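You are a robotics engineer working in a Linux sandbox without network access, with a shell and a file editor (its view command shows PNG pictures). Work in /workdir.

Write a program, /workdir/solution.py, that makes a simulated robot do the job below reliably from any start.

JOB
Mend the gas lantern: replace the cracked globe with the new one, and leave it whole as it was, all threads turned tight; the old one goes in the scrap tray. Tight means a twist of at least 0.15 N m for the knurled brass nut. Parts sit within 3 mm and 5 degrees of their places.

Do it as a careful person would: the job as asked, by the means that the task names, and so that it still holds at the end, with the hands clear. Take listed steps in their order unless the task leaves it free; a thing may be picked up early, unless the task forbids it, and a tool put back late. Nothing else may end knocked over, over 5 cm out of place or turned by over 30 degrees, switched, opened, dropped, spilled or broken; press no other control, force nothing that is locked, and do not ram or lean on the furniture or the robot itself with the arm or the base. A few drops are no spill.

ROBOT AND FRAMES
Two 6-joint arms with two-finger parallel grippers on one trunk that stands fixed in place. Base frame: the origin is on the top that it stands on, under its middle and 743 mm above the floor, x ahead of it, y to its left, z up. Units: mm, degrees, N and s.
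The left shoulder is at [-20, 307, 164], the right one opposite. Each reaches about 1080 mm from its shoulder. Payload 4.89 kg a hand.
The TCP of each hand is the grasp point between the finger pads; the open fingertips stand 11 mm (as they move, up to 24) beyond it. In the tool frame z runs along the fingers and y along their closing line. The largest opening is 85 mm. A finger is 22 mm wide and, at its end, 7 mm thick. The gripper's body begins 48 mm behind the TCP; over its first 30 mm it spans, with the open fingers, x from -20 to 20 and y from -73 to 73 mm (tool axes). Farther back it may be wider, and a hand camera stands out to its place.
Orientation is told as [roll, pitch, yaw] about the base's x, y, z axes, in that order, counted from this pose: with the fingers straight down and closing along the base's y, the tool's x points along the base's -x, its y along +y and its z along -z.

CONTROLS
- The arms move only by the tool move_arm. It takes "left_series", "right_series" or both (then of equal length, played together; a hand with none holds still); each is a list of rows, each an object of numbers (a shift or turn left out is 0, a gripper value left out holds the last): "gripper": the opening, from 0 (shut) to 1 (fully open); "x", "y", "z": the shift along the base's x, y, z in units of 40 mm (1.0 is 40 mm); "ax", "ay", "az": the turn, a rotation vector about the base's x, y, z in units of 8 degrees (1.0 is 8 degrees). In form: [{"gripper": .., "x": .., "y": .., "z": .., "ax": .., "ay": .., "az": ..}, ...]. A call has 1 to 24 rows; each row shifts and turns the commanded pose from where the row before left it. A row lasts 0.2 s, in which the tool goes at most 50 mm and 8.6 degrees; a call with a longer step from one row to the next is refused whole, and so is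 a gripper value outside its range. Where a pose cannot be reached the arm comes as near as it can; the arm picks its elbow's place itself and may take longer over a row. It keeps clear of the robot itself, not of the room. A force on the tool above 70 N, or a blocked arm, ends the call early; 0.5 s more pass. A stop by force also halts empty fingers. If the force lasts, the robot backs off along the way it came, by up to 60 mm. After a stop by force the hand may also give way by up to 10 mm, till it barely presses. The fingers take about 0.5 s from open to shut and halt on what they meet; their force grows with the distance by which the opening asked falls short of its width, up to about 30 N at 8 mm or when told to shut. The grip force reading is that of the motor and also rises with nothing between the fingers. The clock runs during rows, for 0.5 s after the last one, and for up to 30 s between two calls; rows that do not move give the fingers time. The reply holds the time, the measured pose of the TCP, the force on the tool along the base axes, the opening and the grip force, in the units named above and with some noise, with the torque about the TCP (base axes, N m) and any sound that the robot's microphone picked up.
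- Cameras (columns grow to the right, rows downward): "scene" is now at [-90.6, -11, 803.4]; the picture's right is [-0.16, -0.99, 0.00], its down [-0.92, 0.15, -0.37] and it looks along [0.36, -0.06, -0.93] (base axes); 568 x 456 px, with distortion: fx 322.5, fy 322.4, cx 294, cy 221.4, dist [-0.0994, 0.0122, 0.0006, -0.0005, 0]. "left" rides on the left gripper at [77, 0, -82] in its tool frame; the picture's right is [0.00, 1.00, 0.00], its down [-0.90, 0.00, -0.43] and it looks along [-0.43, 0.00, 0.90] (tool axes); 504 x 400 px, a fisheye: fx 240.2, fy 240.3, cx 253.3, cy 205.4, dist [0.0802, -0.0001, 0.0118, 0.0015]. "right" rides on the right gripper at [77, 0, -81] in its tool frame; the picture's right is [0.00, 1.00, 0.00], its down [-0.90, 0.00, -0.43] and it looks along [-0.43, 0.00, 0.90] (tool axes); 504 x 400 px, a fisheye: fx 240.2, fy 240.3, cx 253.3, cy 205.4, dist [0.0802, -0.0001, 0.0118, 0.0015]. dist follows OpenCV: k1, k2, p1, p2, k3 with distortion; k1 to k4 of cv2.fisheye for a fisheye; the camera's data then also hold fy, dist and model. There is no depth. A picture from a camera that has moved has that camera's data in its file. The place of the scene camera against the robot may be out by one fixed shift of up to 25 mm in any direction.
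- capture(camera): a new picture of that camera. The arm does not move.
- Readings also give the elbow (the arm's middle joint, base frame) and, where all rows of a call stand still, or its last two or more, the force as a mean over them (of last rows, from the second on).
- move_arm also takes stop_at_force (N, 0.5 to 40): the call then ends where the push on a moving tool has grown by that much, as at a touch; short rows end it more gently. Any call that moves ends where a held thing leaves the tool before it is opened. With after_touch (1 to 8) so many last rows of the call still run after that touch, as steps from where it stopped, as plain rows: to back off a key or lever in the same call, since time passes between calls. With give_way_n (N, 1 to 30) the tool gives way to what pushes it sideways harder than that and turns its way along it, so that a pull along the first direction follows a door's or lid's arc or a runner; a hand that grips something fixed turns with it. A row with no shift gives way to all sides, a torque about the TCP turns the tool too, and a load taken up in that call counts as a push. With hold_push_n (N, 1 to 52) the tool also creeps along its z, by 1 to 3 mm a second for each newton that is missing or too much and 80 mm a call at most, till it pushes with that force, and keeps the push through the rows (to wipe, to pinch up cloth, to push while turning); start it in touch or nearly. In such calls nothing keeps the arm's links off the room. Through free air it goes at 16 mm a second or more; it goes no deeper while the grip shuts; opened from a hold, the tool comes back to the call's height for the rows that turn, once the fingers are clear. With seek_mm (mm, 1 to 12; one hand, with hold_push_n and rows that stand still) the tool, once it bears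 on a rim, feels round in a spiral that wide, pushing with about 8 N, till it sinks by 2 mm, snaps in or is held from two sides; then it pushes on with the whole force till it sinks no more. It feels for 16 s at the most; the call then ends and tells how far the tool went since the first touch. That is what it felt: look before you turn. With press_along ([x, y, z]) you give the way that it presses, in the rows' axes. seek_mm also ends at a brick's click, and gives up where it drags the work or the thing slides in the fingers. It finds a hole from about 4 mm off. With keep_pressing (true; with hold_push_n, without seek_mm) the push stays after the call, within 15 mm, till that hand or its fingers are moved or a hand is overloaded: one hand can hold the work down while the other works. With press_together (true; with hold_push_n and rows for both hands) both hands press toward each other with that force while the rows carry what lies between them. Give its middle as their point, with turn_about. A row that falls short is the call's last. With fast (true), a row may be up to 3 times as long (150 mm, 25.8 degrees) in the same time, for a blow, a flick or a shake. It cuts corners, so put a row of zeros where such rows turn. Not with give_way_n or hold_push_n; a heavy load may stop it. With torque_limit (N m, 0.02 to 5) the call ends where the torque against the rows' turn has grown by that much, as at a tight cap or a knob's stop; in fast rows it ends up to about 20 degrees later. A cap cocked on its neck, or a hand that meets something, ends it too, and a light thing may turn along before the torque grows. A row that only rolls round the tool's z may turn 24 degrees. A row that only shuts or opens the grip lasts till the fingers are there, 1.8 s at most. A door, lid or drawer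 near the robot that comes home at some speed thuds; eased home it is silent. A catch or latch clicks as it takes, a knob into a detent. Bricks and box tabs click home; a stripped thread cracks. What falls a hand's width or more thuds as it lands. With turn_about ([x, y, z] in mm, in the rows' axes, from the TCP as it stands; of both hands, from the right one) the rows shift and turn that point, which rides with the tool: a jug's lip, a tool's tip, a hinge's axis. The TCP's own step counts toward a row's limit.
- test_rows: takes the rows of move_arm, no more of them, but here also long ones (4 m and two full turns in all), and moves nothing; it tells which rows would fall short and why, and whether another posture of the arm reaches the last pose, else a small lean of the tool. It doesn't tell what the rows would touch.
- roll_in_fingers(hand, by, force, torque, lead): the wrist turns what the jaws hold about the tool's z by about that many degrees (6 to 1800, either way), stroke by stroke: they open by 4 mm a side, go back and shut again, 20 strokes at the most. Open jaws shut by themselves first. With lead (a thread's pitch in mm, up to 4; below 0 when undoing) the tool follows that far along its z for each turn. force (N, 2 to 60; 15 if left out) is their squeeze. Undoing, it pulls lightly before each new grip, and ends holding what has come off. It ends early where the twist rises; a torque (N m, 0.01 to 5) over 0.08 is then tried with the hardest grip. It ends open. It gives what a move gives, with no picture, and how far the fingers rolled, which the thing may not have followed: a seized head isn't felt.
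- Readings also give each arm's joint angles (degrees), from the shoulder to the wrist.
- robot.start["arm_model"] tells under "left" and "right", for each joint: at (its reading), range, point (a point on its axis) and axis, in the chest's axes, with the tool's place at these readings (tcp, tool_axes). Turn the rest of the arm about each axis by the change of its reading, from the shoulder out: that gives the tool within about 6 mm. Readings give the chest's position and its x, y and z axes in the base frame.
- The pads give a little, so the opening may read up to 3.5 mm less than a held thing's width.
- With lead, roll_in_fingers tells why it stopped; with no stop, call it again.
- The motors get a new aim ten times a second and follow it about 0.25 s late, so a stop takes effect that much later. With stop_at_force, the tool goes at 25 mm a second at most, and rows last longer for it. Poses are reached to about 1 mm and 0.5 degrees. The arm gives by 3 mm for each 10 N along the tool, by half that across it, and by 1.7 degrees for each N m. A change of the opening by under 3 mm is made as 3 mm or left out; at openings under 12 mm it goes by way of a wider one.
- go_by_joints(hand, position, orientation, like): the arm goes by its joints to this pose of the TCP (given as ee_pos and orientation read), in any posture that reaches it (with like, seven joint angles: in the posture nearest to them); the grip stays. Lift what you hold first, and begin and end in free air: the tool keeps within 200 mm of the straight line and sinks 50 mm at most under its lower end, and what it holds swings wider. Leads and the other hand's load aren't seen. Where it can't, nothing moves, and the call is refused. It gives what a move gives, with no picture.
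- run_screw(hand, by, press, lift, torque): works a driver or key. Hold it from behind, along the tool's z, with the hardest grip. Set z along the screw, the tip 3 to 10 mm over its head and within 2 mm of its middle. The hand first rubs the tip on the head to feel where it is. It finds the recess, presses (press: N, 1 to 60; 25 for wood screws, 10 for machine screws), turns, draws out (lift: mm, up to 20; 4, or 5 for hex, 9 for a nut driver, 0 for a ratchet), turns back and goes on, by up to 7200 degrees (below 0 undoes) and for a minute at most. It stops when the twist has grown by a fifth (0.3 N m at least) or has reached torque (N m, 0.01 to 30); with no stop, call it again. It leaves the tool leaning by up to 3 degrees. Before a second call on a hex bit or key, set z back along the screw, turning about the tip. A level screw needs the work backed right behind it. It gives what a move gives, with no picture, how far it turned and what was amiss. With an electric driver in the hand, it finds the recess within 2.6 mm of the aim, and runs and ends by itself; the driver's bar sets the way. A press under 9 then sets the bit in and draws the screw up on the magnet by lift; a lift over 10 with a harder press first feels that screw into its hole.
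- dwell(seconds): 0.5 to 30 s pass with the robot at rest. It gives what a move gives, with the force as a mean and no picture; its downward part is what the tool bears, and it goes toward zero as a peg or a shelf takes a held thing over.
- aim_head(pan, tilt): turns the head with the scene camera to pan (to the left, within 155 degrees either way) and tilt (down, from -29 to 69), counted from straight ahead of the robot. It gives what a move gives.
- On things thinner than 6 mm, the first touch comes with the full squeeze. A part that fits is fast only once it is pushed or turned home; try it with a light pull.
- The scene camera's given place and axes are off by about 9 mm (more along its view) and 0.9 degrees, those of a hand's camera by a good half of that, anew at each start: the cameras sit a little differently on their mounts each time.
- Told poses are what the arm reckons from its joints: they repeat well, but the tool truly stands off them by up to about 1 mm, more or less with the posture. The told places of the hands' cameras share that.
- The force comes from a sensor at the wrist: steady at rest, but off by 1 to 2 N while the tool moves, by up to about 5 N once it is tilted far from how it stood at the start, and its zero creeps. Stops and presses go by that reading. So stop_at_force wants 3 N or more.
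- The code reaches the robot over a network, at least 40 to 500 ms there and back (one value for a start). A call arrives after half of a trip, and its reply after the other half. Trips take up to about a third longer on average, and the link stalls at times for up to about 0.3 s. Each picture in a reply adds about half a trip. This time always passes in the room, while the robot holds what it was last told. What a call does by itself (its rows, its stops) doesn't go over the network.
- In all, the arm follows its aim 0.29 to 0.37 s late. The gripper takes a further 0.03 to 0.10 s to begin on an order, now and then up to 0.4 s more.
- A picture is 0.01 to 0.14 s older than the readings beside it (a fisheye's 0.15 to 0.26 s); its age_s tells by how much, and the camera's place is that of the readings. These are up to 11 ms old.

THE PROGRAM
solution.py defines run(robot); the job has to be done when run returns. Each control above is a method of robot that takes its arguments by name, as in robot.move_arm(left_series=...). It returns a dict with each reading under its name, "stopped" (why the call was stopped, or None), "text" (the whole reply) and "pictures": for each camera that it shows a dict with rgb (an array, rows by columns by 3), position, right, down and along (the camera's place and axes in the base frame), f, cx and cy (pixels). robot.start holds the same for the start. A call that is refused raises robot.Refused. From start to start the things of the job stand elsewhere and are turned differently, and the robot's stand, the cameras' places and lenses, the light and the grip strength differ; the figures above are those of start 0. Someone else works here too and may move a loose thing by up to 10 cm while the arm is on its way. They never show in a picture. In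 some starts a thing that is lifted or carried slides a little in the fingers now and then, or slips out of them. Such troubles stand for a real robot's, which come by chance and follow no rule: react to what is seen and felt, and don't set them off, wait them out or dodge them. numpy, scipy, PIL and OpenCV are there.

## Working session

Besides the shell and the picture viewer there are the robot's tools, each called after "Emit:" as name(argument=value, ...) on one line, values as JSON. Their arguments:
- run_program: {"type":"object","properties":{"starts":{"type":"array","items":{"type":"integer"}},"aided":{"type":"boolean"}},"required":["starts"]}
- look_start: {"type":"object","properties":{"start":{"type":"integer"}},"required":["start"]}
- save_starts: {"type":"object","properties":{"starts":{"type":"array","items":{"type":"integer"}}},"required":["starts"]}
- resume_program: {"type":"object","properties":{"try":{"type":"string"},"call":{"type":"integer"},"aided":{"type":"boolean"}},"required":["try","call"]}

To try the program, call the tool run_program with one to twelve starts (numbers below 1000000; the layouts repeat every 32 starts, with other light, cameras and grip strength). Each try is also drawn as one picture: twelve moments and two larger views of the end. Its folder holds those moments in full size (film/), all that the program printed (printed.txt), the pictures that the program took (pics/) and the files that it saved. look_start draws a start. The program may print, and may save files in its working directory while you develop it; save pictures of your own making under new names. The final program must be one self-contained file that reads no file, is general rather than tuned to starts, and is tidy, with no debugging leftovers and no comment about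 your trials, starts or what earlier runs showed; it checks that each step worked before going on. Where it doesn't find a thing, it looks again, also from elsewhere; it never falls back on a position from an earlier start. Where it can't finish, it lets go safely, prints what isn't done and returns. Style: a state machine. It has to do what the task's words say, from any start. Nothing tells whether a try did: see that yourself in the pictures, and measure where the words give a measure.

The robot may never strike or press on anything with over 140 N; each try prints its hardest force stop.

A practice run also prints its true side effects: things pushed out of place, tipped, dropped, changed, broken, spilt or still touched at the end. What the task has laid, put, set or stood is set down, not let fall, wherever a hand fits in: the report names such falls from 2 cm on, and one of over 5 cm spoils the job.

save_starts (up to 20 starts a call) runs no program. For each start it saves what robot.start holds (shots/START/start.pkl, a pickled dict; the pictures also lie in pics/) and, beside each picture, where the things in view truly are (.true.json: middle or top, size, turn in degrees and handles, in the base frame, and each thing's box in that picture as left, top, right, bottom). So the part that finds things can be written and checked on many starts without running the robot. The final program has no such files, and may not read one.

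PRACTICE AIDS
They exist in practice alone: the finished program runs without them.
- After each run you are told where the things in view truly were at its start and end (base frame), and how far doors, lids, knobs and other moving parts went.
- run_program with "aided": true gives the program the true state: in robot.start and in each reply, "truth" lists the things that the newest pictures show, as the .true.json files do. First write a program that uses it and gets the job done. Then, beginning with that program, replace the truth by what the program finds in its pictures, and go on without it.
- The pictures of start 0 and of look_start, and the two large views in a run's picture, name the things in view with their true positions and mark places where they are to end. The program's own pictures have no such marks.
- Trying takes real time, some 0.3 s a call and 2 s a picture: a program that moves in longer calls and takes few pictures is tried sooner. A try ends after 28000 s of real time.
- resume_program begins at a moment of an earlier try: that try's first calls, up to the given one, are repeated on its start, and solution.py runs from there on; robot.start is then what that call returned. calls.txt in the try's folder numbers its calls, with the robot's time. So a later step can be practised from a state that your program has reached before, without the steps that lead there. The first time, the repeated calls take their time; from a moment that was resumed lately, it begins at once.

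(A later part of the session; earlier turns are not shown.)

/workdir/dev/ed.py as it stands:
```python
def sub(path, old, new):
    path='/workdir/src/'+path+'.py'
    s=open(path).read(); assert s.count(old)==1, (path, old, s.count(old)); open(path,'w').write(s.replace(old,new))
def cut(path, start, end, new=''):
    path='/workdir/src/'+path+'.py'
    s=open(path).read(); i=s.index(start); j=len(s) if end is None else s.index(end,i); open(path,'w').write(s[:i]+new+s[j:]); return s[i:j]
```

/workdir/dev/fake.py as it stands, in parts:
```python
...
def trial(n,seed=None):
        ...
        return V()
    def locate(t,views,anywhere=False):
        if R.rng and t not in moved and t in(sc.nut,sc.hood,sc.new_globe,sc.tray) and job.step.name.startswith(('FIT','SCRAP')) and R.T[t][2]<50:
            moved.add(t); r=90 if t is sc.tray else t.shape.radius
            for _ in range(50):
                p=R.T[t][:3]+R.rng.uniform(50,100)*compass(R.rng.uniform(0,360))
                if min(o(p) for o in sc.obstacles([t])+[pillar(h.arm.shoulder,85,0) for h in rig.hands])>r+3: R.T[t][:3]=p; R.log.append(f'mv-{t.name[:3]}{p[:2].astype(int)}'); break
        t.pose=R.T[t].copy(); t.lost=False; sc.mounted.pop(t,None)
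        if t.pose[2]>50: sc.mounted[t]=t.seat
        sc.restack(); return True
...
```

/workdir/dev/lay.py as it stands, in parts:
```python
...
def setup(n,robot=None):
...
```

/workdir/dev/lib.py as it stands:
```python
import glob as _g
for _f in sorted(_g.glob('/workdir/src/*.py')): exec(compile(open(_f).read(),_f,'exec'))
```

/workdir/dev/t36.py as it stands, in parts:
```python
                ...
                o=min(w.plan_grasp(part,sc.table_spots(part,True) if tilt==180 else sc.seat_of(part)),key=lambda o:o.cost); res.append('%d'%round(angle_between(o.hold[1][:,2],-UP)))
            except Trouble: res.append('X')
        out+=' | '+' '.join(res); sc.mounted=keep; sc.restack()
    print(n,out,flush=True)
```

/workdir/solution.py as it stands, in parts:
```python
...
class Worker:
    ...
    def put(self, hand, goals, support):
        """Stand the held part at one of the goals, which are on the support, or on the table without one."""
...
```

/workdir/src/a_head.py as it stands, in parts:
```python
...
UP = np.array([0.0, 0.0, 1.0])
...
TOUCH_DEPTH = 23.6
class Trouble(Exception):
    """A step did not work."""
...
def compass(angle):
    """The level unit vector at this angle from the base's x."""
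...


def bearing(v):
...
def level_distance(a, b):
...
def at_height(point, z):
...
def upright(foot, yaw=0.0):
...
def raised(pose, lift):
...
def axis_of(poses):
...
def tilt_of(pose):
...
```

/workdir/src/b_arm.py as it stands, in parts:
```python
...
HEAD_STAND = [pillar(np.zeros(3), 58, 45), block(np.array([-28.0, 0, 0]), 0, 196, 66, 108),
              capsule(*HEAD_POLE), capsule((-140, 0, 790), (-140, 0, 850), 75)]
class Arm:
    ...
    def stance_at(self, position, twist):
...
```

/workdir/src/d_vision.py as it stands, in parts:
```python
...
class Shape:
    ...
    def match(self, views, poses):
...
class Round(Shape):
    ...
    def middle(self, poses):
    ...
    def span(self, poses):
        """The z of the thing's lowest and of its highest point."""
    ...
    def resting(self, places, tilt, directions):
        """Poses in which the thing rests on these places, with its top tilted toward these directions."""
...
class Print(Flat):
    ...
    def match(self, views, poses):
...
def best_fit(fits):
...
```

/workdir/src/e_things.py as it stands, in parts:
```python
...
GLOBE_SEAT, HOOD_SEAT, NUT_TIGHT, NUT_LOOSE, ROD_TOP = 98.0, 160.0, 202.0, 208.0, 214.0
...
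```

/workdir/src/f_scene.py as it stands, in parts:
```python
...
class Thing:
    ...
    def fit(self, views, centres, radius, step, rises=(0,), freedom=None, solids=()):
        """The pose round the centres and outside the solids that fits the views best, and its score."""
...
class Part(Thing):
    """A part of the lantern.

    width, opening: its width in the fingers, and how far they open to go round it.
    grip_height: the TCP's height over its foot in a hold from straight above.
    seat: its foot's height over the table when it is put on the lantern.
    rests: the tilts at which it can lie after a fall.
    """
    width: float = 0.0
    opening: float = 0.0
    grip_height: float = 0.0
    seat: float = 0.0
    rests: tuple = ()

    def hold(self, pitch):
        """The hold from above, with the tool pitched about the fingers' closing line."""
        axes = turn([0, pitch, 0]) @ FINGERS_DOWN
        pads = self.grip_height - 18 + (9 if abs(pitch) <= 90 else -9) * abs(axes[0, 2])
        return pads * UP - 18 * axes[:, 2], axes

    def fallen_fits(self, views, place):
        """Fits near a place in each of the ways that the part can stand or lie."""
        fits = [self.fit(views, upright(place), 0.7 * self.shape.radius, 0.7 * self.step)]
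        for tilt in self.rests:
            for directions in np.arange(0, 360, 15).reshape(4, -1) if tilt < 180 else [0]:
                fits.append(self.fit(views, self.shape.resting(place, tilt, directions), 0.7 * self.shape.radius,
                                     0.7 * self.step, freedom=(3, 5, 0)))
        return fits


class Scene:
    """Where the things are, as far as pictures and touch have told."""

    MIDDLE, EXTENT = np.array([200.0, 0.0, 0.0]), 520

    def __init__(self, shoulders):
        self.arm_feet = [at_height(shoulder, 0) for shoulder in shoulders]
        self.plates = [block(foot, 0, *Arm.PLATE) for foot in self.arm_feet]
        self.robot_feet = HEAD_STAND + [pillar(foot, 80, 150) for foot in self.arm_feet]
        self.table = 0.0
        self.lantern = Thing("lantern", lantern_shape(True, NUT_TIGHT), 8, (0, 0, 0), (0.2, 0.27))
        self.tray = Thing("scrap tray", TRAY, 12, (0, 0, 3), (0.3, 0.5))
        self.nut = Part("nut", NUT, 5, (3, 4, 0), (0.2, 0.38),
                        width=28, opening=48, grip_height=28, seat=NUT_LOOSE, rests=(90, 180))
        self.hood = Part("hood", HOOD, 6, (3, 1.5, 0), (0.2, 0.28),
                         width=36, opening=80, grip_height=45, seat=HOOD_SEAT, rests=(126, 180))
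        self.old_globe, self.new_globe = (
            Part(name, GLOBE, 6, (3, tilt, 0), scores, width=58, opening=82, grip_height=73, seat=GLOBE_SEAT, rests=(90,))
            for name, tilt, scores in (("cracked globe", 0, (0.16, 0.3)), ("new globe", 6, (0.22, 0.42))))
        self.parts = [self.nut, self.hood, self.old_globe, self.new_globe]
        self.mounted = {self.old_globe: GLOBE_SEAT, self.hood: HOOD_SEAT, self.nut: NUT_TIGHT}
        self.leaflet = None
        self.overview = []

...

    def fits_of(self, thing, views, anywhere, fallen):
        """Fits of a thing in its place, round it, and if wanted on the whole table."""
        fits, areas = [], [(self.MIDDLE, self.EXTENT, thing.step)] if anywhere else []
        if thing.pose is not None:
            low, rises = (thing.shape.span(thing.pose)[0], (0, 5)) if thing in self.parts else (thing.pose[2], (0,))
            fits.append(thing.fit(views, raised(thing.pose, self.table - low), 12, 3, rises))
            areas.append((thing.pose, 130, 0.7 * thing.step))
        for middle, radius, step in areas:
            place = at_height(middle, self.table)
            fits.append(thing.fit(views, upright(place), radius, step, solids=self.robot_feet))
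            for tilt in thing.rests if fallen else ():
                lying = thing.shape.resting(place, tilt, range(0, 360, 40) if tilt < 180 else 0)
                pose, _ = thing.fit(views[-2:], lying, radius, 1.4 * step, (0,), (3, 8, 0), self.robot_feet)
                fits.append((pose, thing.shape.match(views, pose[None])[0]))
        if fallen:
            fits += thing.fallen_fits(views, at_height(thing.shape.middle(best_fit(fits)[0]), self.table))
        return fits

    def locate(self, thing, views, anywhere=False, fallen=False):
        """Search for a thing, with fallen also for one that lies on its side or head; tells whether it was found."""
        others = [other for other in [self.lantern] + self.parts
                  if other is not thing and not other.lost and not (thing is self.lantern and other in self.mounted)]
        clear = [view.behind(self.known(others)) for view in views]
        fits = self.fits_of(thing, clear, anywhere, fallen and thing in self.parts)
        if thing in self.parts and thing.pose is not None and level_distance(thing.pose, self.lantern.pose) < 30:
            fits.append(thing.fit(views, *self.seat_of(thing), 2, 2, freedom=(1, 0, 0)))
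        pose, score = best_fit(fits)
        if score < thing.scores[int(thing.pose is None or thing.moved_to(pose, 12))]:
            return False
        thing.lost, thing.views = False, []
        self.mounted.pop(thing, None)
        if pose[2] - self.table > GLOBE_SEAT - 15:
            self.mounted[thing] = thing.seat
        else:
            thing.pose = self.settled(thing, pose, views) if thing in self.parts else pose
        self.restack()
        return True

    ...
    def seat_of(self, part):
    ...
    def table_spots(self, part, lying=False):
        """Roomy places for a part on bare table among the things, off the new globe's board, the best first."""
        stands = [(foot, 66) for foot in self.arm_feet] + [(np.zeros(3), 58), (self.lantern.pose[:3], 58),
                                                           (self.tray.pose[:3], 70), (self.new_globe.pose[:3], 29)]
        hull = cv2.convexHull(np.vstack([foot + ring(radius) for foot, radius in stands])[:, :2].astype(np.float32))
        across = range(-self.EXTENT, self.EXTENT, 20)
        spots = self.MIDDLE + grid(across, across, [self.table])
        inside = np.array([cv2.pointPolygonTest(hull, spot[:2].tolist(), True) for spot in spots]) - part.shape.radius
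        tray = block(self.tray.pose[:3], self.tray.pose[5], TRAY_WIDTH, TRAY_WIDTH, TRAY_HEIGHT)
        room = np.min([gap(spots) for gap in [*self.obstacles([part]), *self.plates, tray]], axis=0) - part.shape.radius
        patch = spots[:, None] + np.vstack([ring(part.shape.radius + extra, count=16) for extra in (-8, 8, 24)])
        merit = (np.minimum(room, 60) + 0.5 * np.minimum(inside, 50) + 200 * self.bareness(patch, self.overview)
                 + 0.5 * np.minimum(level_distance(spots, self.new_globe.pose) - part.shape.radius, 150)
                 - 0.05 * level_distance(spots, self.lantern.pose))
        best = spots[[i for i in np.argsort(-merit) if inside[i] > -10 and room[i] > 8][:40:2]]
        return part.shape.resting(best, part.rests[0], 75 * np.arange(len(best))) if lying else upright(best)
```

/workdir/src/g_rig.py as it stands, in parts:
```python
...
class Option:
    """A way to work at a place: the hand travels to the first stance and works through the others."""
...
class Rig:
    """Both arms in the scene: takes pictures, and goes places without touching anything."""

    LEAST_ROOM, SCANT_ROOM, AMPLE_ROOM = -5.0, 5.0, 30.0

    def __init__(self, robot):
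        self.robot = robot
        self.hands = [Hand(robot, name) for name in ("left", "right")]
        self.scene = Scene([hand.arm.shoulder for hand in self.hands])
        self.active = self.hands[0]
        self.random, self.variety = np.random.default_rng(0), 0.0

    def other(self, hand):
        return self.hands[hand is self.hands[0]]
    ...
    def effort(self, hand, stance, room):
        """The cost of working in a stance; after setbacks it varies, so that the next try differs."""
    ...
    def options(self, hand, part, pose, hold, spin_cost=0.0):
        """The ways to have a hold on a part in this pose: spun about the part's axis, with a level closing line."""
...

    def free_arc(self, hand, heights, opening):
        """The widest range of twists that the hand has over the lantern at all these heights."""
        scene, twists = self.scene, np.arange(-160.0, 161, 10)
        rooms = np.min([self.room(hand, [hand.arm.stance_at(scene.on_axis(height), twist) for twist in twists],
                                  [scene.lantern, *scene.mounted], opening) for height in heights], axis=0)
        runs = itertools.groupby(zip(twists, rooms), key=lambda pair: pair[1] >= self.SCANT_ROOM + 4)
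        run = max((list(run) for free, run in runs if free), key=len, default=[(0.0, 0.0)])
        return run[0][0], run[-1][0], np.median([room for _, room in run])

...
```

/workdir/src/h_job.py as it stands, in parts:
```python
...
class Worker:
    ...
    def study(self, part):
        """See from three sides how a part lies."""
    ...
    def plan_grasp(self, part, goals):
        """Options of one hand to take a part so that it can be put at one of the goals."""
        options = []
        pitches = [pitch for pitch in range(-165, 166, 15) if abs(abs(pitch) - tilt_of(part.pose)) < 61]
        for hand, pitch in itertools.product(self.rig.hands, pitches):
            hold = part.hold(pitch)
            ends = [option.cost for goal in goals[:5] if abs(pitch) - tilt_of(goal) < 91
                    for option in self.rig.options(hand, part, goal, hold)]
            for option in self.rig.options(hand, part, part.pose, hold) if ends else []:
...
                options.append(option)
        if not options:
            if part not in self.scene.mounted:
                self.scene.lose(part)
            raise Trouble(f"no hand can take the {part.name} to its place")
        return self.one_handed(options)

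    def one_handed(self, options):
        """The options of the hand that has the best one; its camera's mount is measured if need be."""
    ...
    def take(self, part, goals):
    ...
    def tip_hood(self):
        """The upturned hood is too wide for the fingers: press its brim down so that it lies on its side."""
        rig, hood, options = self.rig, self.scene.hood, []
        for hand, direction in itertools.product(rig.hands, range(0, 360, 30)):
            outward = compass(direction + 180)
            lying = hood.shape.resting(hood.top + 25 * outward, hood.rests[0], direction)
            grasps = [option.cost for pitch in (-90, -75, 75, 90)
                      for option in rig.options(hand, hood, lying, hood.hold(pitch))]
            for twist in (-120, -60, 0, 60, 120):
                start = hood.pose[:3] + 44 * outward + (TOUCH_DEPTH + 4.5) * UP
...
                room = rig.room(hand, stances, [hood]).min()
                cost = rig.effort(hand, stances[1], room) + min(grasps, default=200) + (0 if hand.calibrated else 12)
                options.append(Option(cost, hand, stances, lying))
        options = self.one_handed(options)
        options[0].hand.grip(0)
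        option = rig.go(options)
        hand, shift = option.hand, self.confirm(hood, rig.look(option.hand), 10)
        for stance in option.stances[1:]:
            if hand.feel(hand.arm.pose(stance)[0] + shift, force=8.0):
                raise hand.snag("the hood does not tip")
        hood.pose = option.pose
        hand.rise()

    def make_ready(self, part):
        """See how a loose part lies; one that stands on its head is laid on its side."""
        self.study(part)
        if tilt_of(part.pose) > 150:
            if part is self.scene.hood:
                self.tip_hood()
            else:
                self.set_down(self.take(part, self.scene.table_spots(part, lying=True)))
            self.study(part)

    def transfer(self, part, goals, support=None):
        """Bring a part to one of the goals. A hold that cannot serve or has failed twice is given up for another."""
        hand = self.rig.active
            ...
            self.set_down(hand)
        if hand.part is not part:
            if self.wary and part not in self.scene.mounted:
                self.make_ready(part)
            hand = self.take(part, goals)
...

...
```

```bash
cd /workdir/dev && python - <<'E'
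from ed import *
cut('f_scene','''    def fits_of(''','''    def locate(''','''    def fits_of(self, thing, views, anywhere, fallen):
        """Fits of a thing in its place, round it, and if wanted on the whole table."""
        fits, areas = [], [(upright(self.MIDDLE + self.table * UP), self.EXTENT, thing.step)] if anywhere else []
        if thing.pose is not None:
            low, rises = (thing.shape.span(thing.pose)[0], (0, 5)) if thing in self.parts else (thing.pose[2], (0,))
            last = raised(thing.pose, self.table - low)
            fits.append(thing.fit(views, last, 12, 3, rises))
            areas.append((last, 130, 0.7 * thing.step))
        for centre, radius, step in areas:
            fits.append(thing.fit(views, centre, radius, step, solids=self.robot_feet))
            for poses in thing.ways_to_rest(at_height(centre, self.table), 40) if fallen else ():
                pose, _ = thing.fit(views[-2:], poses, radius, 1.4 * step, (0,), (3, 8, 0), self.robot_feet)
                fits.append((pose, thing.shape.match(views, pose[None])[0]))
        if fallen:
            for poses in thing.ways_to_rest(at_height(thing.shape.middle(best_fit(fits)[0]), self.table), 15):
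                fits += [thing.fit(views, poses[first:first + 6], 0.7 * thing.shape.radius, 0.7 * thing.step,
                                   freedom=(3, 5, 0)) for first in range(0, len(poses), 6)]
        return fits

''')
cut('f_scene','''    def fallen_fits(''','''class Scene:''','''    def ways_to_rest(self, place, step):
        """For each tilt at which the part can rest on a place, its poses in directions this far apart."""
        return [self.shape.resting(place, tilt, range(0, 360, step) if tilt % 180 else [0]) for tilt in self.rests]


''')
sub('f_scene','rests=(90, 180)','rests=(0, 90, 180)')
sub('f_scene','rests=(126, 180)','rests=(0, 126, 180)')
sub('f_scene','''scores, width=58, opening=82, grip_height=73, seat=GLOBE_SEAT, rests=(90,))''','''scores,
                 width=58, opening=82, grip_height=73, seat=GLOBE_SEAT, rests=(0, 90))''')
sub('f_scene','the tilts at which it can lie after a fall.','the tilts at which it can rest: upright, on its side, on its head.')
sub('f_scene','part.rests[0]','part.rests[1]')
sub('h_job','hood.rests[0]','hood.rests[1]')
E
sed -i 's/^rng=/Scene.bareness=staticmethod(lambda p,v:1)\nrng=/' t36.py
(OMP_NUM_THREADS=1 python t36.py 1 3 8 > ../tmp/f1.txt 2>&1 & OMP_NUM_THREADS=1 python t36.py 13 18 20 > ../tmp/f2.txt 2>&1; wait); cat ../tmp/f1.txt ../tmp/f2.txt
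```

```text
1  | 45 15 0 0 0 0 15 15 | 60 90 75 75 75 X X 75 | 120 120 120 120 150 120 120 120 | 0 15 0 0 0 0 0 0 | 75 75 90 75 90 90 90 90 | 45 45 45 X X 45 60 75
3  | 0 0 0 0 0 0 0 0 | 45 45 75 X 60 30 90 60 | 120 120 120 120 150 120 120 120 | 0 0 0 0 0 0 0 0 | 75 75 X 75 75 90 X 90 | X X X 45 X 45 45 60
8  | 15 15 0 0 30 0 0 0 | X 45 75 60 X 60 60 X | 120 150 120 120 120 120 120 150 | 0 0 0 30 0 0 0 0 | 75 X 90 X 90 X X 75 | 45 75 60 60 90 75 75 60
13  | 15 15 0 15 0 15 15 15 | 45 X 90 75 75 75 75 45 | 120 120 120 120 120 120 150 150 | 0 15 15 0 0 0 0 0 | X 75 90 75 90 90 X 90 | 90 75 90 60 75 45 45 X
18  | 15 0 0 0 0 0 0 0 | 90 75 60 X X 60 75 45 | 120 120 120 120 120 120 120 120 | 0 0 0 0 0 0 0 0 | 75 75 X 90 90 75 X 90 | 75 60 75 90 60 X 45 X
20  | 15 15 0 0 0 0 0 30 | 60 75 60 45 45 75 90 90 | 120 120 120 120 120 150 120 120 | 0 0 0 0 0 0 0 0 | 75 75 90 X X 75 75 X | X 60 X 60 45 75 45 X
```

```bash
cd /workdir/dev && python - <<'E'
s=open('t36.py').read()
s=s.replace("except Trouble: res.append('X')","""except Trouble:
                res.append('X'); m=part.shape.middle(part.pose)
                print('  X',part.name[:4],m[:2].astype(int),'dir%d'%bearing(axis_of(part.pose)),'dL%d'%level_distance(m,sc.lantern.pose),'head%d'%min(o(m+100*UP) for o in HEAD_STAND),'leaf%d'%(sc.leaflet(m) if sc.leaflet else 0),[sum(len(rig.options(h,part,part.pose,part.hold(q))) for q in range(-150,151,15) if abs(q)>=30) for h in rig.hands],[[len(rig.options(h,part,sc.seat_of(part)[0],part.hold(q))) for q in (90,-90)] for h in rig.hands])""").replace("print(n,out,flush=True)","print(n)")
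open('t37.py','w').write(s)
E
(OMP_NUM_THREADS=1 python t37.py 1 3 8 > ../tmp/f1.txt 2>&1 & OMP_NUM_THREADS=1 python t37.py 13 18 20 > ../tmp/f2.txt 2>&1; wait); cat ../tmp/f1.txt ../tmp/f2.txt
```

```text
  X nut [44 75] dir-39 dL137 head42 leaf183 [3, 0] [[7, 0], [8, 0]]
  X nut [ 66 -93] dir30 dL118 head61 leaf168 [1, 6] [[7, 0], [8, 0]]
  X crac [-38 100] dir-61 dL219 head70 leaf125 [2, 4] [[7, 0], [8, 0]]
  X crac [ 97 -87] dir98 dL93 head64 leaf203 [0, 0] [[7, 0], [8, 0]]
1
  X nut [ 160 -135] dir70 dL111 head137 leaf292 [5, 2] [[7, 0], [9, 0]]
  X hood [ 227 -166] dir-154 dL129 head206 leaf360 [8, 3] [[7, 0], [9, 0]]
  X hood [ 294 -193] dir-168 dL176 head276 leaf420 [8, 3] [[7, 0], [9, 0]]
  X crac [128  31] dir-88 dL109 head60 leaf254 [2, 5] [[7, 0], [9, 0]]
  X crac [  81 -118] dir45 dL154 head87 leaf229 [5, 2] [[7, 0], [9, 0]]
  X crac [ 286 -122] dir-156 dL112 head234 leaf406 [7, 4] [[7, 0], [9, 0]]
  X crac [ 163 -134] dir130 dL109 head138 leaf301 [4, 4] [[7, 0], [9, 0]]
3
  X nut [202 -97] dir-151 dL92 head147 leaf262 [5, 5] [[6, 0], [8, 0]]
  X nut [140 -26] dir-19 dL86 head70 leaf192 [0, 0] [[6, 0], [8, 0]]
  X nut [ 212 -275] dir-87 dL195 head281 leaf335 [1, 3] [[6, 0], [8, 0]]
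  X hood [213 -61] dir-81 dL112 head147 leaf267 [6, 6] [[6, 0], [8, 0]]
  X hood [  19 -214] dir-116 dL140 head175 leaf167 [6, 1] [[6, 0], [8, 0]]
  X hood [ -15 -145] dir-139 dL131 head113 leaf114 [3, 5] [[6, 0], [8, 0]]
  X hood [ 286 -123] dir154 dL176 head235 leaf345 [9, 8] [[6, 0], [8, 0]]
8
  X nut [ 121 -258] dir140 dL190 head231 leaf293 [0, 0] [[6, 0], [10, 0]]
  X hood [  71 -112] dir159 dL125 head80 leaf212 [0, 8] [[6, 0], [10, 0]]
  X hood [199  41] dir-40 dL124 head130 leaf282 [7, 7] [[6, 0], [10, 0]]
  X crac [318 -14] dir-125 dL142 head248 leaf395 [9, 9] [[6, 0], [9, 0]]
13
  X nut [249 -97] dir-154 dL95 head190 leaf0 [6, 6] [[7, 0], [9, 0]]
  X nut [ 166 -167] dir-7 dL81 head165 leaf0 [0, 0] [[7, 0], [9, 0]]
  X hood [ 158 -252] dir-31 dL165 head237 leaf0 [7, 0] [[7, 0], [8, 0]]
  X hood [ 242 -262] dir-37 dL196 head287 leaf0 [6, 4] [[7, 0], [8, 0]]
  X crac [216  34] dir-117 dL135 head147 leaf0 [9, 4] [[7, 0], [8, 0]]
  X crac [ 211 -310] dir-159 dL230 head311 leaf0 [6, 3] [[7, 0], [8, 0]]
18
  X hood [376  22] dir-81 dL112 head307 leaf218 [6, 6] [[7, 0], [0, 0]]
  X hood [251 104] dir129 dL129 head196 leaf181 [8, 8] [[7, 0], [0, 0]]
  X hood [ 357 -169] dir-125 dL167 head318 leaf98 [7, 4] [[7, 0], [0, 0]]
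  X crac [385 -73] dir158 dL122 head319 leaf171 [8, 3] [[7, 0], [0, 0]]
  X crac [377 -15] dir156 dL104 head308 leaf198 [6, 3] [[7, 0], [0, 0]]
  X crac [253  79] dir-96 dL105 head190 leaf168 [3, 5] [[7, 0], [0, 0]]
20
```

```bash
cd /workdir/dev && python - <<'E'
from ed import *
sub('h_job','''        pitches = [pitch for pitch in range(-165, 166, 15) if abs(abs(pitch) - tilt_of(part.pose)) < 61]
        for hand, pitch in itertools.product(self.rig.hands, pitches):
            hold = part.hold(pitch)
            ends = [option.cost for goal in goals[:5] if abs(pitch) - tilt_of(goal) < 91
                    for option in self.rig.options(hand, part, goal, hold)]
            for option in self.rig.options(hand, part, part.pose, hold) if ends else []:
                option.cost += min(ends) + (19 if pitch else 0) + (0 if hand.calibrated else 12)
                options.append(option)
''','')
sub('h_job','''so that it can be put at one of the goals."""
        options = []
''','''so that it can be put at one of the goals."""
        options = self.rig.grasps(part, part.pose, goals[:5])
''')
sub('g_rig','''    def free_arc(''','''    def grasps(self, part, pose, goals):
        """The ways to take a part in this pose with a hold that serves for one of the goals too."""
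        options = []
        pitches = [pitch for pitch in self.PITCHES if abs(abs(pitch) - tilt_of(pose)) < 61]
        for hand, pitch in itertools.product(self.hands, pitches):
            hold = part.hold(pitch)
            ends = [option.cost for goal in goals if abs(pitch) - tilt_of(goal) < 91
                    for option in self.options(hand, part, goal, hold)]
            for option in self.options(hand, part, pose, hold) if ends else []:
                option.cost += min(ends) + (19 if pitch else 0) + (0 if hand.calibrated else 12)
                options.append(option)
        return options

    def free_arc(''')
sub('g_rig','''-5.0, 5.0, 30.0
''','''-5.0, 5.0, 30.0
    PITCHES = sorted({sign * pitch for pitch in (0, 15, 30, 45, 60, 70, 80, 90, 120, 135, 150) for sign in (1, -1)})
''')
cut('h_job','''        for hand, direction in itertools.product(rig.hands, range(0, 360, 30)):''','''        options = self.one_handed(options)
        options[0]''','''        for direction in range(0, 360, 30):
            outward = compass(direction + 180)
            start = hood.pose[:3] + 44 * outward + (TOUCH_DEPTH + 4.5) * UP
            lying = hood.shape.resting(hood.top + 25 * outward, hood.rests[1], direction)
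            later = min((option.cost for option in rig.grasps(hood, lying, self.scene.seat_of(hood))), default=400)
            for hand, twist in itertools.product(rig.hands, range(-120, 121, 60)):
                stances = [hand.arm.stance_at(start + way, twist) for way in (60 * UP, 0 * UP, 22 * outward - 25 * UP)]
                room = rig.room(hand, stances, [hood], opening=1).min()
                if room > rig.SCANT_ROOM:
                    options.append(Option(later + rig.effort(hand, stances[1], room), hand, stances, lying))
        if not options:
            raise Trouble("no hand can reach the upturned hood")
''')
E
(OMP_NUM_THREADS=1 python t37.py 1 3 8 > ../tmp/f1.txt 2>&1 & OMP_NUM_THREADS=1 python t37.py 13 18 20 > ../tmp/f2.txt 2>&1; wait); cat ../tmp/f1.txt ../tmp/f2.txt | cut -c1-70;  (OMP_NUM_THREADS=1 python fake.py - 0 1 9 13 > ../tmp/f1.txt 2>&1 & OMP_NUM_THREADS=1 python fake.py - 30 31 20 11 > ../tmp/f2.txt 2>&1; wait); cat ../tmp/f1.txt ../tmp/f2.txt | sed 's/L L L L R R R R//' | cut -c1-150; cd ..; ./build tail mischief
```

```text
  X nut [44 75] dir-39 dL137 head42 leaf183 [3, 0] [[7, 0], [8, 0]]
  X nut [ 66 -93] dir30 dL118 head61 leaf168 [1, 6] [[7, 0], [8, 0]]
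  X crac [-38 100] dir-61 dL219 head70 leaf125 [2, 4] [[7, 0], [8, 0]]
  X crac [ 97 -87] dir98 dL93 head64 leaf203 [0, 0] [[7, 0], [8, 0]]
1
  X nut [ 160 -135] dir70 dL111 head137 leaf292 [5, 2] [[7, 0], [9, 0]
  X hood [ 227 -166] dir-154 dL129 head206 leaf360 [8, 3] [[7, 0], [9,
  X hood [ 294 -193] dir-168 dL176 head276 leaf420 [8, 3] [[7, 0], [9,
  X crac [128  31] dir-88 dL109 head60 leaf254 [2, 5] [[7, 0], [9, 0]]
  X crac [ 286 -122] dir-156 dL112 head234 leaf406 [7, 4] [[7, 0], [9,
  X crac [ 163 -134] dir130 dL109 head138 leaf301 [4, 4] [[7, 0], [9, 
3
  X nut [202 -97] dir-151 dL92 head147 leaf262 [5, 5] [[6, 0], [8, 0]]
  X nut [140 -26] dir-19 dL86 head70 leaf192 [0, 0] [[6, 0], [8, 0]]
  X nut [ 212 -275] dir-87 dL195 head281 leaf335 [1, 3] [[6, 0], [8, 0
  X hood [213 -61] dir-81 dL112 head147 leaf267 [6, 6] [[6, 0], [8, 0]
  X hood [  19 -214] dir-116 dL140 head175 leaf167 [6, 1] [[6, 0], [8,
  X hood [ -15 -145] dir-139 dL131 head113 leaf114 [3, 5] [[6, 0], [8,
  X hood [ 286 -123] dir154 dL176 head235 leaf345 [9, 8] [[6, 0], [8, 
8
  X nut [ 121 -258] dir140 dL190 head231 leaf293 [0, 0] [[6, 0], [10, 
  X hood [  71 -112] dir159 dL125 head80 leaf212 [0, 8] [[6, 0], [10, 
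  X hood [199  41] dir-40 dL124 head130 leaf282 [7, 7] [[6, 0], [10, 0
13
  X nut [249 -97] dir-154 dL95 head190 leaf0 [6, 6] [[7, 0], [9, 0]]
  X nut [ 166 -167] dir-7 dL81 head165 leaf0 [0, 0] [[7, 0], [9, 0]]
  X hood [ 242 -262] dir-37 dL196 head287 leaf0 [6, 4] [[7, 0], [8, 0]
  X crac [216  34] dir-117 dL135 head147 leaf0 [9, 4] [[7, 0], [8, 0]]
  X crac [ 211 -310] dir-159 dL230 head311 leaf0 [6, 3] [[7, 0], [8, 0
18
  X hood [376  22] dir-81 dL112 head307 leaf218 [6, 6] [[7, 0], [0, 0]
  X hood [251 104] dir129 dL129 head196 leaf181 [8, 8] [[7, 0], [0, 0]
  X hood [ 357 -169] dir-125 dL167 head318 leaf98 [7, 4] [[7, 0], [0, 
  X crac [385 -73] dir158 dL122 head319 leaf171 [8, 3] [[7, 0], [0, 0]
  X crac [377 -15] dir156 dL104 head308 leaf198 [6, 3] [[7, 0], [0, 0]
  X crac [253  79] dir-96 dL105 head190 leaf168 [3, 5] [[7, 0], [0, 0]
20
Traceback (most recent call last):
  File "/workdir/dev/fake.py", line 83, in <module>
    for a in sys.argv[2:]: trial(int(a),None if sys.argv[1]=='-' else int(sys.argv[1])*100+int(a))
                           ~~~~~^^^^^^^^^^^^^^^^^^^^^^^^^^^^^^^^^^^^^^^^^^^^^^^^^^^^^^^^^^^^^^^^^^
  File "/workdir/dev/fake.py", line 81, in trial
    t=time.time(); job.run(); print(n,seed,'%ds cpu%d'%(R.t,time.time()-t),'yaw%d'%R.T[sc.hood][5],' '.join(R.log)[:420],flush=True)
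                   ~~~~~~~^^
  File "/workdir/src/h_job.py", line 409, in run
    state = getattr(self, state.name.lower())()
  File "/workdir/src/h_job.py", line 489, in inspect
    self.worker.hunt(thing)
    ~~~~~~~~~~~~~~~~^^^^^^^
  File "/workdir/src/h_job.py", line 79, in hunt
    if (scene.locate(thing, thing.views, anywhere=thing.pose is None or count > 0, fallen=True)
        ~~~~~~~~~~~~^^^^^^^^^^^^^^^^^^^^^^^^^^^^^^^^^^^^^^^^^^^^^^^^^^^^^^^^^^^^^^^^^^^^^^^^^^^
TypeError: trial.<locals>.locate() got an unexpected keyword argument 'fallen'
Traceback (most recent call last):
  File "/workdir/dev/fake.py", line 83, in <module>
    for a in sys.argv[2:]: trial(int(a),None if sys.argv[1]=='-' else int(sys.argv[1])*100+int(a))
                           ~~~~~^^^^^^^^^^^^^^^^^^^^^^^^^^^^^^^^^^^^^^^^^^^^^^^^^^^^^^^^^^^^^^^^^^
  File "/workdir/dev/fake.py", line 81, in trial
    t=time.time(); job.run(); print(n,seed,'%ds cpu%d'%(R.t,time.time()-t),'yaw%d'%R.T[sc.hood][5],' '.join(R.log)[:420],flush=True)
                   ~~~~~~~^^
  File "/workdir/src/h_job.py", line 409, in run
    state = getattr(self, state.name.lower())()
  File "/workdir/src/h_job.py", line 489, in inspect
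    self.worker.hunt(thing)
    ~~~~~~~~~~~~~~~~^^^^^^^
  File "/workdir/src/h_job.py", line 79, in hunt
    if (scene.locate(thing, thing.views, anywhere=thing.pose is None or count > 0, fallen=True)
        ~~~~~~~~~~~~^^^^^^^^^^^^^^^^^^^^^^^^^^^^^^^^^^^^^^^^^^^^^^^^^^^^^^^^^^^^^^^^^^^^^^^^^^^
TypeError: trial.<locals>.locate() got an unexpected keyword argument 'fallen'
2026 solution.py
```

```bash
cd /workdir/dev && sed -i 's/def locate(t,views,anywhere=False)/def locate(t,views,anywhere=False,fallen=False)/' fake.py && python - <<'E'
from ed import *
cut('h_job','''    def make_ready(''','''    def transfer(''','''    def make_ready(self, part, goals):
        """See how a loose part lies; where no one hold brings it to a goal, lay it so that one does."""
        self.study(part)
        if part is self.scene.hood and tilt_of(part.pose) > 150:
            self.tip_hood()
            self.study(part)
        if not self.rig.grasps(part, part.pose, goals):
            spots = self.scene.table_spots(part, lying=tilt_of(part.pose) > 45)
            stops = [spot for spot in spots[:10] if self.rig.grasps(part, spot, goals[:1])]
            self.put(self.take(part, stops), stops, None)
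            self.study(part)

''')
sub('h_job','self.make_ready(part)','self.make_ready(part, goals)')
sub('h_job','self.rig.grasps(part, part.pose, goals[:5])','self.rig.grasps(part, part.pose, goals)')
sub('g_rig','for goal in goals if abs(pitch) - tilt_of(goal) < 91','for goal in goals[:5] if abs(pitch) < min(tilt_of(goal) + 91, part.most_pitch)')
sub('f_scene','''    rests: tuple = ()
''','''    rests: tuple = ()
    most_pitch: float = 100.0
''')
sub('f_scene','''on its side, on its head.
''','''on its side, on its head.
    most_pitch: how far a hold may lean from its axis before the hand meets it.
''')
sub('f_scene','rests=(0, 90, 180))','rests=(0, 90, 180), most_pitch=180)')
E
cat > t38.py <<'E'
from lay import *
for n in (1,8,20):
    w=setup(n); sc=w.scene; rig=w.rig; p=sc.nut
    print(n,[[len(rig.options(h,p,sc.seat_of(p)[0],p.hold(q))) for q in (-80,-70,-60,-45,-30,30,45,60,70,80)] for h in rig.hands])
E
python t38.py; (OMP_NUM_THREADS=1 python fake.py - 0 1 9 13 > ../tmp/f1.txt 2>&1 & OMP_NUM_THREADS=1 python fake.py 3 30 31 20 11 > ../tmp/f2.txt 2>&1; wait); cat ../tmp/f1.txt ../tmp/f2.txt | sed 's/L L L L R R R R//' | cut -c1-250; cd ..; ./build tail mischief
```

```text
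1 [[5, 9, 15, 19, 23, 20, 17, 15, 10, 9], [4, 8, 13, 18, 23, 19, 17, 13, 10, 9]]
8 [[3, 11, 16, 17, 19, 18, 15, 13, 9, 7], [3, 7, 9, 14, 22, 20, 15, 11, 10, 9]]
20 [[4, 11, 16, 18, 23, 20, 17, 14, 11, 7], [1, 4, 7, 16, 23, 19, 14, 7, 3, 0]]
0 None 492s cpu9 yaw0  R nut:l0 hoo:l0 R cra:l0 <11> new:l0 hoo:l0 nut:l0 L
1 None 492s cpu10 yaw0  nut:l0 R <15> hoo:l0 R R cra:l0 new:l0 hoo:l0 <15> nut:l0 L
9 None 494s cpu9 yaw0  nut:l0 R hoo:l0 cra:l0 new:l15 hoo:l0 nut:l0 L
13 None 495s cpu10 yaw0  nut:r0 hoo:r0 cra:r0 L new:r30 hoo:r0 L nut:r0 x
30 330 554s cpu14 yaw0  nut:l0 R <17> hoo:l0 cra:l0 mv-new[ 297 -299] new:l0 mv-hoo[255  24] hoo:l0 <18> R mv-nut[   5 -187] R nut:l15 L
31 331 600s cpu18 yaw0  L nut:r0 hoo:r0 L <11> cra:r0 mv-new[ 112 -161] new:r0 L mv-hoo[ 50 118] <19> <19> R hoo:l0 L mv-nut[ 84 -54] R R L nut:r30 R
20 320 559s cpu13 yaw0  R nut:l0 hoo:l0 cra:l0 mv-new[ 437 -226] new:l0 hoo:l0 mv-nut[175  57] nut:l0 L
11 311 593s cpu24 yaw0  R nut:l0 hoo:l0 cra:l0 x x x x x x x x L mv-new[ 75 168] new:r0 mv-hoo[ 209 -142] hoo:r0 mv-nut[ 219 -131] nut:r0 R
2030 solution.py
```

Emit:
run_program(starts=[130,131,136,141,146,148], aided=true)

```text
start 130: the program ran to its end; ended at 1003 s after 544 calls; force stops 0; side effects: none; picture: runs/021_start130/film.png
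truly, at the start (base frame, mm): gas lantern tank middle [151.0, -64.0, 107.0], turned 51.0 degrees; new globe middle [240.0, -304.0, 39.0], turned -15.0 degrees; lantern hood middle [151.0, -64.0, 180.0], turned 51.0 degrees; knurled brass nut middle [151.0, -64.0, 210.0], turned 51.0 degrees; cracked globe middle [151.0, -64.0, 132.0], turned 51.0 degrees; lantern scrap top [173.0, 254.0, 3.0], turned 109.0 degrees
truly, at the end (base frame, mm): gas lantern tank middle [153.0, -66.0, 107.0], turned 48.0 degrees; new globe middle [153.0, -66.0, 132.0], turned -49.0 degrees; lantern hood middle [153.0, -66.0, 180.0], turned 49.0 degrees; knurled brass nut middle [153.0, -66.0, 210.0], turned 76.0 degrees; cracked globe middle [195.0, 263.0, 38.0], turned -8.0 degrees; lantern scrap top [173.0, 254.0, 3.0], turned 109.0 degrees; scrap tray middle [173.0, 254.0, 13.0], turned 109.0 degrees; spare globe board middle [185.0, -267.0, 2.0], turned 99.0 degrees
dev the lantern is no longer in its place
 study 244 hood 0 0
 study 284 nut 0 0
Setback in trying to put the nut back: DEV 90 at 339: 87.
 study 358 nut 90 87
Setback in trying to put the nut back: the nut does not go down into its place.
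Setback in trying to put the nut back: the lantern is no longer in its place.
Setback in trying to put the nut back: there is no free way for the hand.
Setback in trying to put the nut back: the lantern is no longer in its place.
The nut took 0.25 N m and is 0.3 mm from its first height.
The lantern is mended and the cracked globe is in the scrap tray.
l0 l0 l0 l9 l0 l0 l90 r30 1002s

start 131: the program ran to its end; ended at 978 s after 530 calls; force stops 0; side effects: none; picture: runs/021_start131/film.png
truly, at the start (base frame, mm): gas lantern tank middle [213.0, -37.0, 102.0], turned 86.0 degrees; new globe middle [223.0, -259.0, 36.0], turned -98.0 degrees; lantern hood middle [213.0, -37.0, 176.0], turned 86.0 degrees; knurled brass nut middle [213.0, -37.0, 206.0], turned 86.0 degrees; cracked globe middle [213.0, -37.0, 128.0], turned 86.0 degrees; lantern scrap top [115.0, 178.0, -1.0], turned 72.0 degrees
truly, at the end (base frame, mm): gas lantern tank middle [216.0, -38.0, 102.0], turned 84.0 degrees; new globe middle [216.0, -39.0, 128.0], turned -132.0 degrees; lantern hood middle [216.0, -39.0, 176.0], turned 5.0 degrees; knurled brass nut middle [216.0, -38.0, 206.0], turned -79.0 degrees; cracked globe middle [117.0, 177.0, 34.0], turned 70.0 degrees; lantern scrap top [115.0, 178.0, -1.0], turned 72.0 degrees; scrap tray middle [115.0, 178.0, 9.0], turned 72.0 degrees
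dev the lantern is no longer in its place
 study 243 hood 0 0
Setback in trying to put the hood back: DEV 126 at 293: 127.
 study 311 hood 126 127
solution.py:722: RuntimeWarning: invalid value encountered in divide
  return total / count
 study 353 nut 0 0
Setback in trying to put the nut back: DEV 90 at 409: 87.
 study 428 nut 90 87
The nut took 0.23 N m and is 0.2 mm from its first height.
The lantern is mended and the cracked globe is in the scrap tray.
l0 l0 l0 l0 l0 l90 l36 l0 l90 l45 977s

start 136: the program ran to its end; ended at 835 s after 528 calls; force stops 0; side effects: none; picture: runs/021_start136/film.png
truly, at the start (base frame, mm): gas lantern tank middle [111.0, -108.0, 101.0], turned 4.0 degrees; new globe middle [162.0, -306.0, 35.0], turned 142.0 degrees; lantern hood middle [111.0, -108.0, 175.0], turned 4.0 degrees; knurled brass nut middle [111.0, -108.0, 205.0], turned 4.0 degrees; cracked globe middle [111.0, -108.0, 127.0], turned 4.0 degrees; lantern scrap top [169.0, 124.0, -2.0], turned 79.0 degrees
truly, at the end (base frame, mm): gas lantern tank middle [111.0, -109.0, 101.0], turned 0.0 degrees; new globe middle [111.0, -109.0, 127.0], turned 109.0 degrees; lantern hood middle [110.0, -110.0, 175.0], turned -32.0 degrees; knurled brass nut middle [111.0, -109.0, 205.0], turned 67.0 degrees; cracked globe middle [171.0, 124.0, 33.0], turned -12.0 degrees; lantern scrap top [170.0, 124.0, -2.0], turned 79.0 degrees; scrap tray middle [170.0, 124.0, 8.0], turned 79.0 degrees
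dev the lantern is no longer in its place
 study 249 hood 0 0
Setback in trying to put the hood back: the left hand did not end its move (stopped in row 3 (left hand): the held thing left the tool; the commanded pose is now the measured one).
 study 283 hood 0 0
Setback in trying to put the hood back: the left hand did not end its move (stopped in row 3 (left hand): the held thing left the tool; the commanded pose is now the measured one).
 study 317 hood 0 0
 study 357 nut 0 0
Setback in trying to put the nut back: DEV 90 at 408: 89.
 study 427 nut 90 89
The nut took 0.26 N m and is 0.1 mm from its first height.
The lantern is mended and the cracked globe is in the scrap tray.
l0 l0 l0 l0 l0 l0 l0 l0 l90 l20 834s

start 141: the program ran to its end; ended at 1138 s after 651 calls; force stops 0; side effects: none; picture: runs/021_start141/film.png
truly, at the start (base frame, mm): gas lantern tank middle [193.0, -82.0, 103.0], turned 70.0 degrees; new globe middle [157.0, -292.0, 35.0], turned -145.0 degrees; lantern hood middle [193.0, -82.0, 177.0], turned 70.0 degrees; knurled brass nut middle [193.0, -82.0, 207.0], turned 70.0 degrees; cracked globe middle [193.0, -82.0, 129.0], turned 70.0 degrees; lantern scrap top [270.0, 262.0, 0.0], turned 95.0 degrees
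truly, at the end (base frame, mm): gas lantern tank middle [193.0, -83.0, 103.0], turned 79.0 degrees; new globe middle [194.0, -83.0, 129.0], turned -143.0 degrees; lantern hood middle [194.0, -83.0, 177.0], turned 75.0 degrees; knurled brass nut middle [193.0, -83.0, 207.0], turned 131.0 degrees; cracked globe middle [266.0, 261.0, 35.0], turned 119.0 degrees; lantern scrap top [270.0, 262.0, 0.0], turned 95.0 degrees; scrap tray middle [270.0, 262.0, 10.0], turned 95.0 degrees
dev the lantern is no longer in its place
 study 246 hood 0 0
 study 294 nut 0 0
Setback in trying to put the nut back: DEV 90 at 349: 88.
 study 368 nut 90 88
Setback in trying to put the nut back: the nut has slipped out of the fingers.
 study 403 nut 180 88
Setback in trying to put the nut back: there is no free way for the hand.
Setback in trying to put the nut back: the nut does not go down into its place.
Setback in trying to put the nut back: the nut does not go down into its place.
 study 483 nut 180 166
 study 524 nut 90 87
Setback in trying to put the nut back: no hand has room to turn over the lantern.
 study 538 nut 90 87
Setback in trying to put the nut back: no hand has room to turn over the lantern.
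 study 552 nut 90 87
The nut took 0.25 N m and is 0.0 mm from its first height.
The lantern is mended and the cracked globe is in the scrap tray.
r0 r0 r0 r38 r0 r0 r90 r30 r60 r60 r0 1138s

start 146: the program ran to its end; ended at 898 s after 465 calls; force stops 0; side effects: none; picture: runs/021_start146/film.png
truly, at the start (base frame, mm): gas lantern tank middle [155.0, -87.0, 102.0], turned 144.0 degrees; new globe middle [294.0, -332.0, 36.0], turned -163.0 degrees; lantern hood middle [155.0, -87.0, 176.0], turned 144.0 degrees; knurled brass nut middle [155.0, -87.0, 206.0], turned 144.0 degrees; cracked globe middle [155.0, -87.0, 128.0], turned 144.0 degrees; lantern scrap top [174.0, 199.0, -1.0], turned 95.0 degrees
truly, at the end (base frame, mm): gas lantern tank middle [154.0, -89.0, 102.0], turned 146.0 degrees; new globe middle [155.0, -89.0, 128.0], turned -147.0 degrees; lantern hood middle [154.0, -89.0, 176.0], turned 132.0 degrees; knurled brass nut middle [154.0, -89.0, 206.0], turned 37.0 degrees; cracked globe middle [170.0, 200.0, 34.0], turned 98.0 degrees; lantern scrap top [174.0, 199.0, -1.0], turned 95.0 degrees; scrap tray middle [174.0, 199.0, 9.0], turned 95.0 degrees
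dev the lantern is no longer in its place
 study 245 hood 0 0
 study 285 nut 0 0
Setback in trying to put the nut back: DEV 90 at 340: 87.
 study 359 nut 90 87
The nut took 0.25 N m and is 0.1 mm from its first height.
The lantern is mended and the cracked globe is in the scrap tray.
l0 l0 l0 l0 l0 l0 l90 l0 898s

start 148: the program ran to its end; ended at 715 s after 386 calls; force stops 0; side effects: none; picture: runs/021_start148/film.png
truly, at the start (base frame, mm): gas lantern tank middle [274.0, -24.0, 104.0], turned 95.0 degrees; new globe middle [505.0, -183.0, 36.0], turned 72.0 degrees; lantern hood middle [274.0, -24.0, 178.0], turned 95.0 degrees; knurled brass nut middle [274.0, -24.0, 208.0], turned 95.0 degrees; cracked globe middle [274.0, -24.0, 130.0], turned 95.0 degrees; lantern scrap top [104.0, 203.0, 1.0], turned 142.0 degrees; spare globe board middle [494.0, -112.0, 0.0], turned 129.0 degrees
truly, at the end (base frame, mm): gas lantern tank middle [275.0, -24.0, 104.0], turned 95.0 degrees; new globe middle [565.0, -176.0, 26.0], turned 69.0 degrees; lantern hood middle [159.0, 41.0, 18.0], turned -14.0 degrees; knurled brass nut middle [219.0, 101.0, 6.0], turned 82.0 degrees; cracked globe middle [103.0, 205.0, 36.0], turned 144.0 degrees; lantern scrap top [104.0, 203.0, 1.0], turned 142.0 degrees; spare globe board middle [494.0, -112.0, 0.0], turned 129.0 degrees; keep carton short first flap middle [-231.0, -466.0, 211.0], turned to 120.0 degrees (shut 0.0, open 190.0); lantern leaflet middle [173.0, -260.0, 130.0], turned 130.0 degrees
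truly, parts that move: keep carton short first flap turns from 0 (shut) to 190 (open) degrees: 120 at the start, 120 to 120 on the way, 120 at the end
Setback in trying to put the cracked globe in the scrap tray: the left hand did not end its move (stopped in row 5 (left hand): the held thing left the tool; the commanded pose is now the measured one).
 study 256 new globe 9 9
Setback in trying to fit the new globe: the left hand did not end its move (stopped in row 3 (left hand): the held thing left the tool; the commanded pose is now the measured one).
Setback in trying to fit the new globe: the new globe is not to be seen.
Setback in trying to fit the new globe: the new globe is not to be seen.
Setback in trying to fit the new globe: there is no free way for the hand.
Setback in trying to fit the new globe: there is no free way for the hand.
Setback in trying to fit the new globe: there is no free way for the hand.
Setback in trying to fit the new globe: there is no free way for the hand.
Setback in trying to fit the new globe: there is no free way for the hand.
Setback in trying to fit the new globe: there is no free way for the hand.
Setback in trying to fit the new globe: there is no free way for the hand.
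Setback in trying to fit the new globe: there is no free way for the hand.
Setback in trying to fit the new globe: there is no free way for the hand.
Not done: fit the new globe; put the hood back; put the nut back; tighten the nut; check the finished work.
l0 l0 l0 l0 l9 714s
```

```bash
cd /workdir && wc -l src/*.py && cat build && ls runs | tail -8 && cat runs/021_start148/printed.txt | cut -c1-220 | tail -60
```

```text
  128 src/a_head.py
  163 src/b_arm.py
  253 src/c_motion.py
  364 src/d_vision.py
   41 src/e_things.py
  275 src/f_scene.py
  178 src/g_rig.py
  542 src/h_job.py
 1944 total
#!/bin/bash
cd /workdir; cat src/*.py > solution.py
for x in "$@"; do cat dev/$x.py >> solution.py; done
python -c "import ast;ast.parse(open('solution.py').read())" && wc -l solution.py
020_start97
020_start99
021_start130
021_start131
021_start136
021_start141
021_start146
021_start148
Setback in trying to put the cracked globe in the scrap tray: the left hand did not end its move (stopped in row 5 (left hand): the held thing left the tool; the commanded pose is now the measured one).
 study 256 new globe 9 9
Setback in trying to fit the new globe: the left hand did not end its move (stopped in row 3 (left hand): the held thing left the tool; the commanded pose is now the measured one).
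Setback in trying to fit the new globe: the new globe is not to be seen.
Setback in trying to fit the new globe: the new globe is not to be seen.
Setback in trying to fit the new globe: there is no free way for the hand.
Setback in trying to fit the new globe: there is no free way for the hand.
Setback in trying to fit the new globe: there is no free way for the hand.
Setback in trying to fit the new globe: there is no free way for the hand.
Setback in trying to fit the new globe: there is no free way for the hand.
Setback in trying to fit the new globe: there is no free way for the hand.
Setback in trying to fit the new globe: there is no free way for the hand.
Setback in trying to fit the new globe: there is no free way for the hand.
Setback in trying to fit the new globe: there is no free way for the hand.
Not done: fit the new globe; put the hood back; put the nut back; tighten the nut; check the finished work.
l0 l0 l0 l0 l9 714s
```

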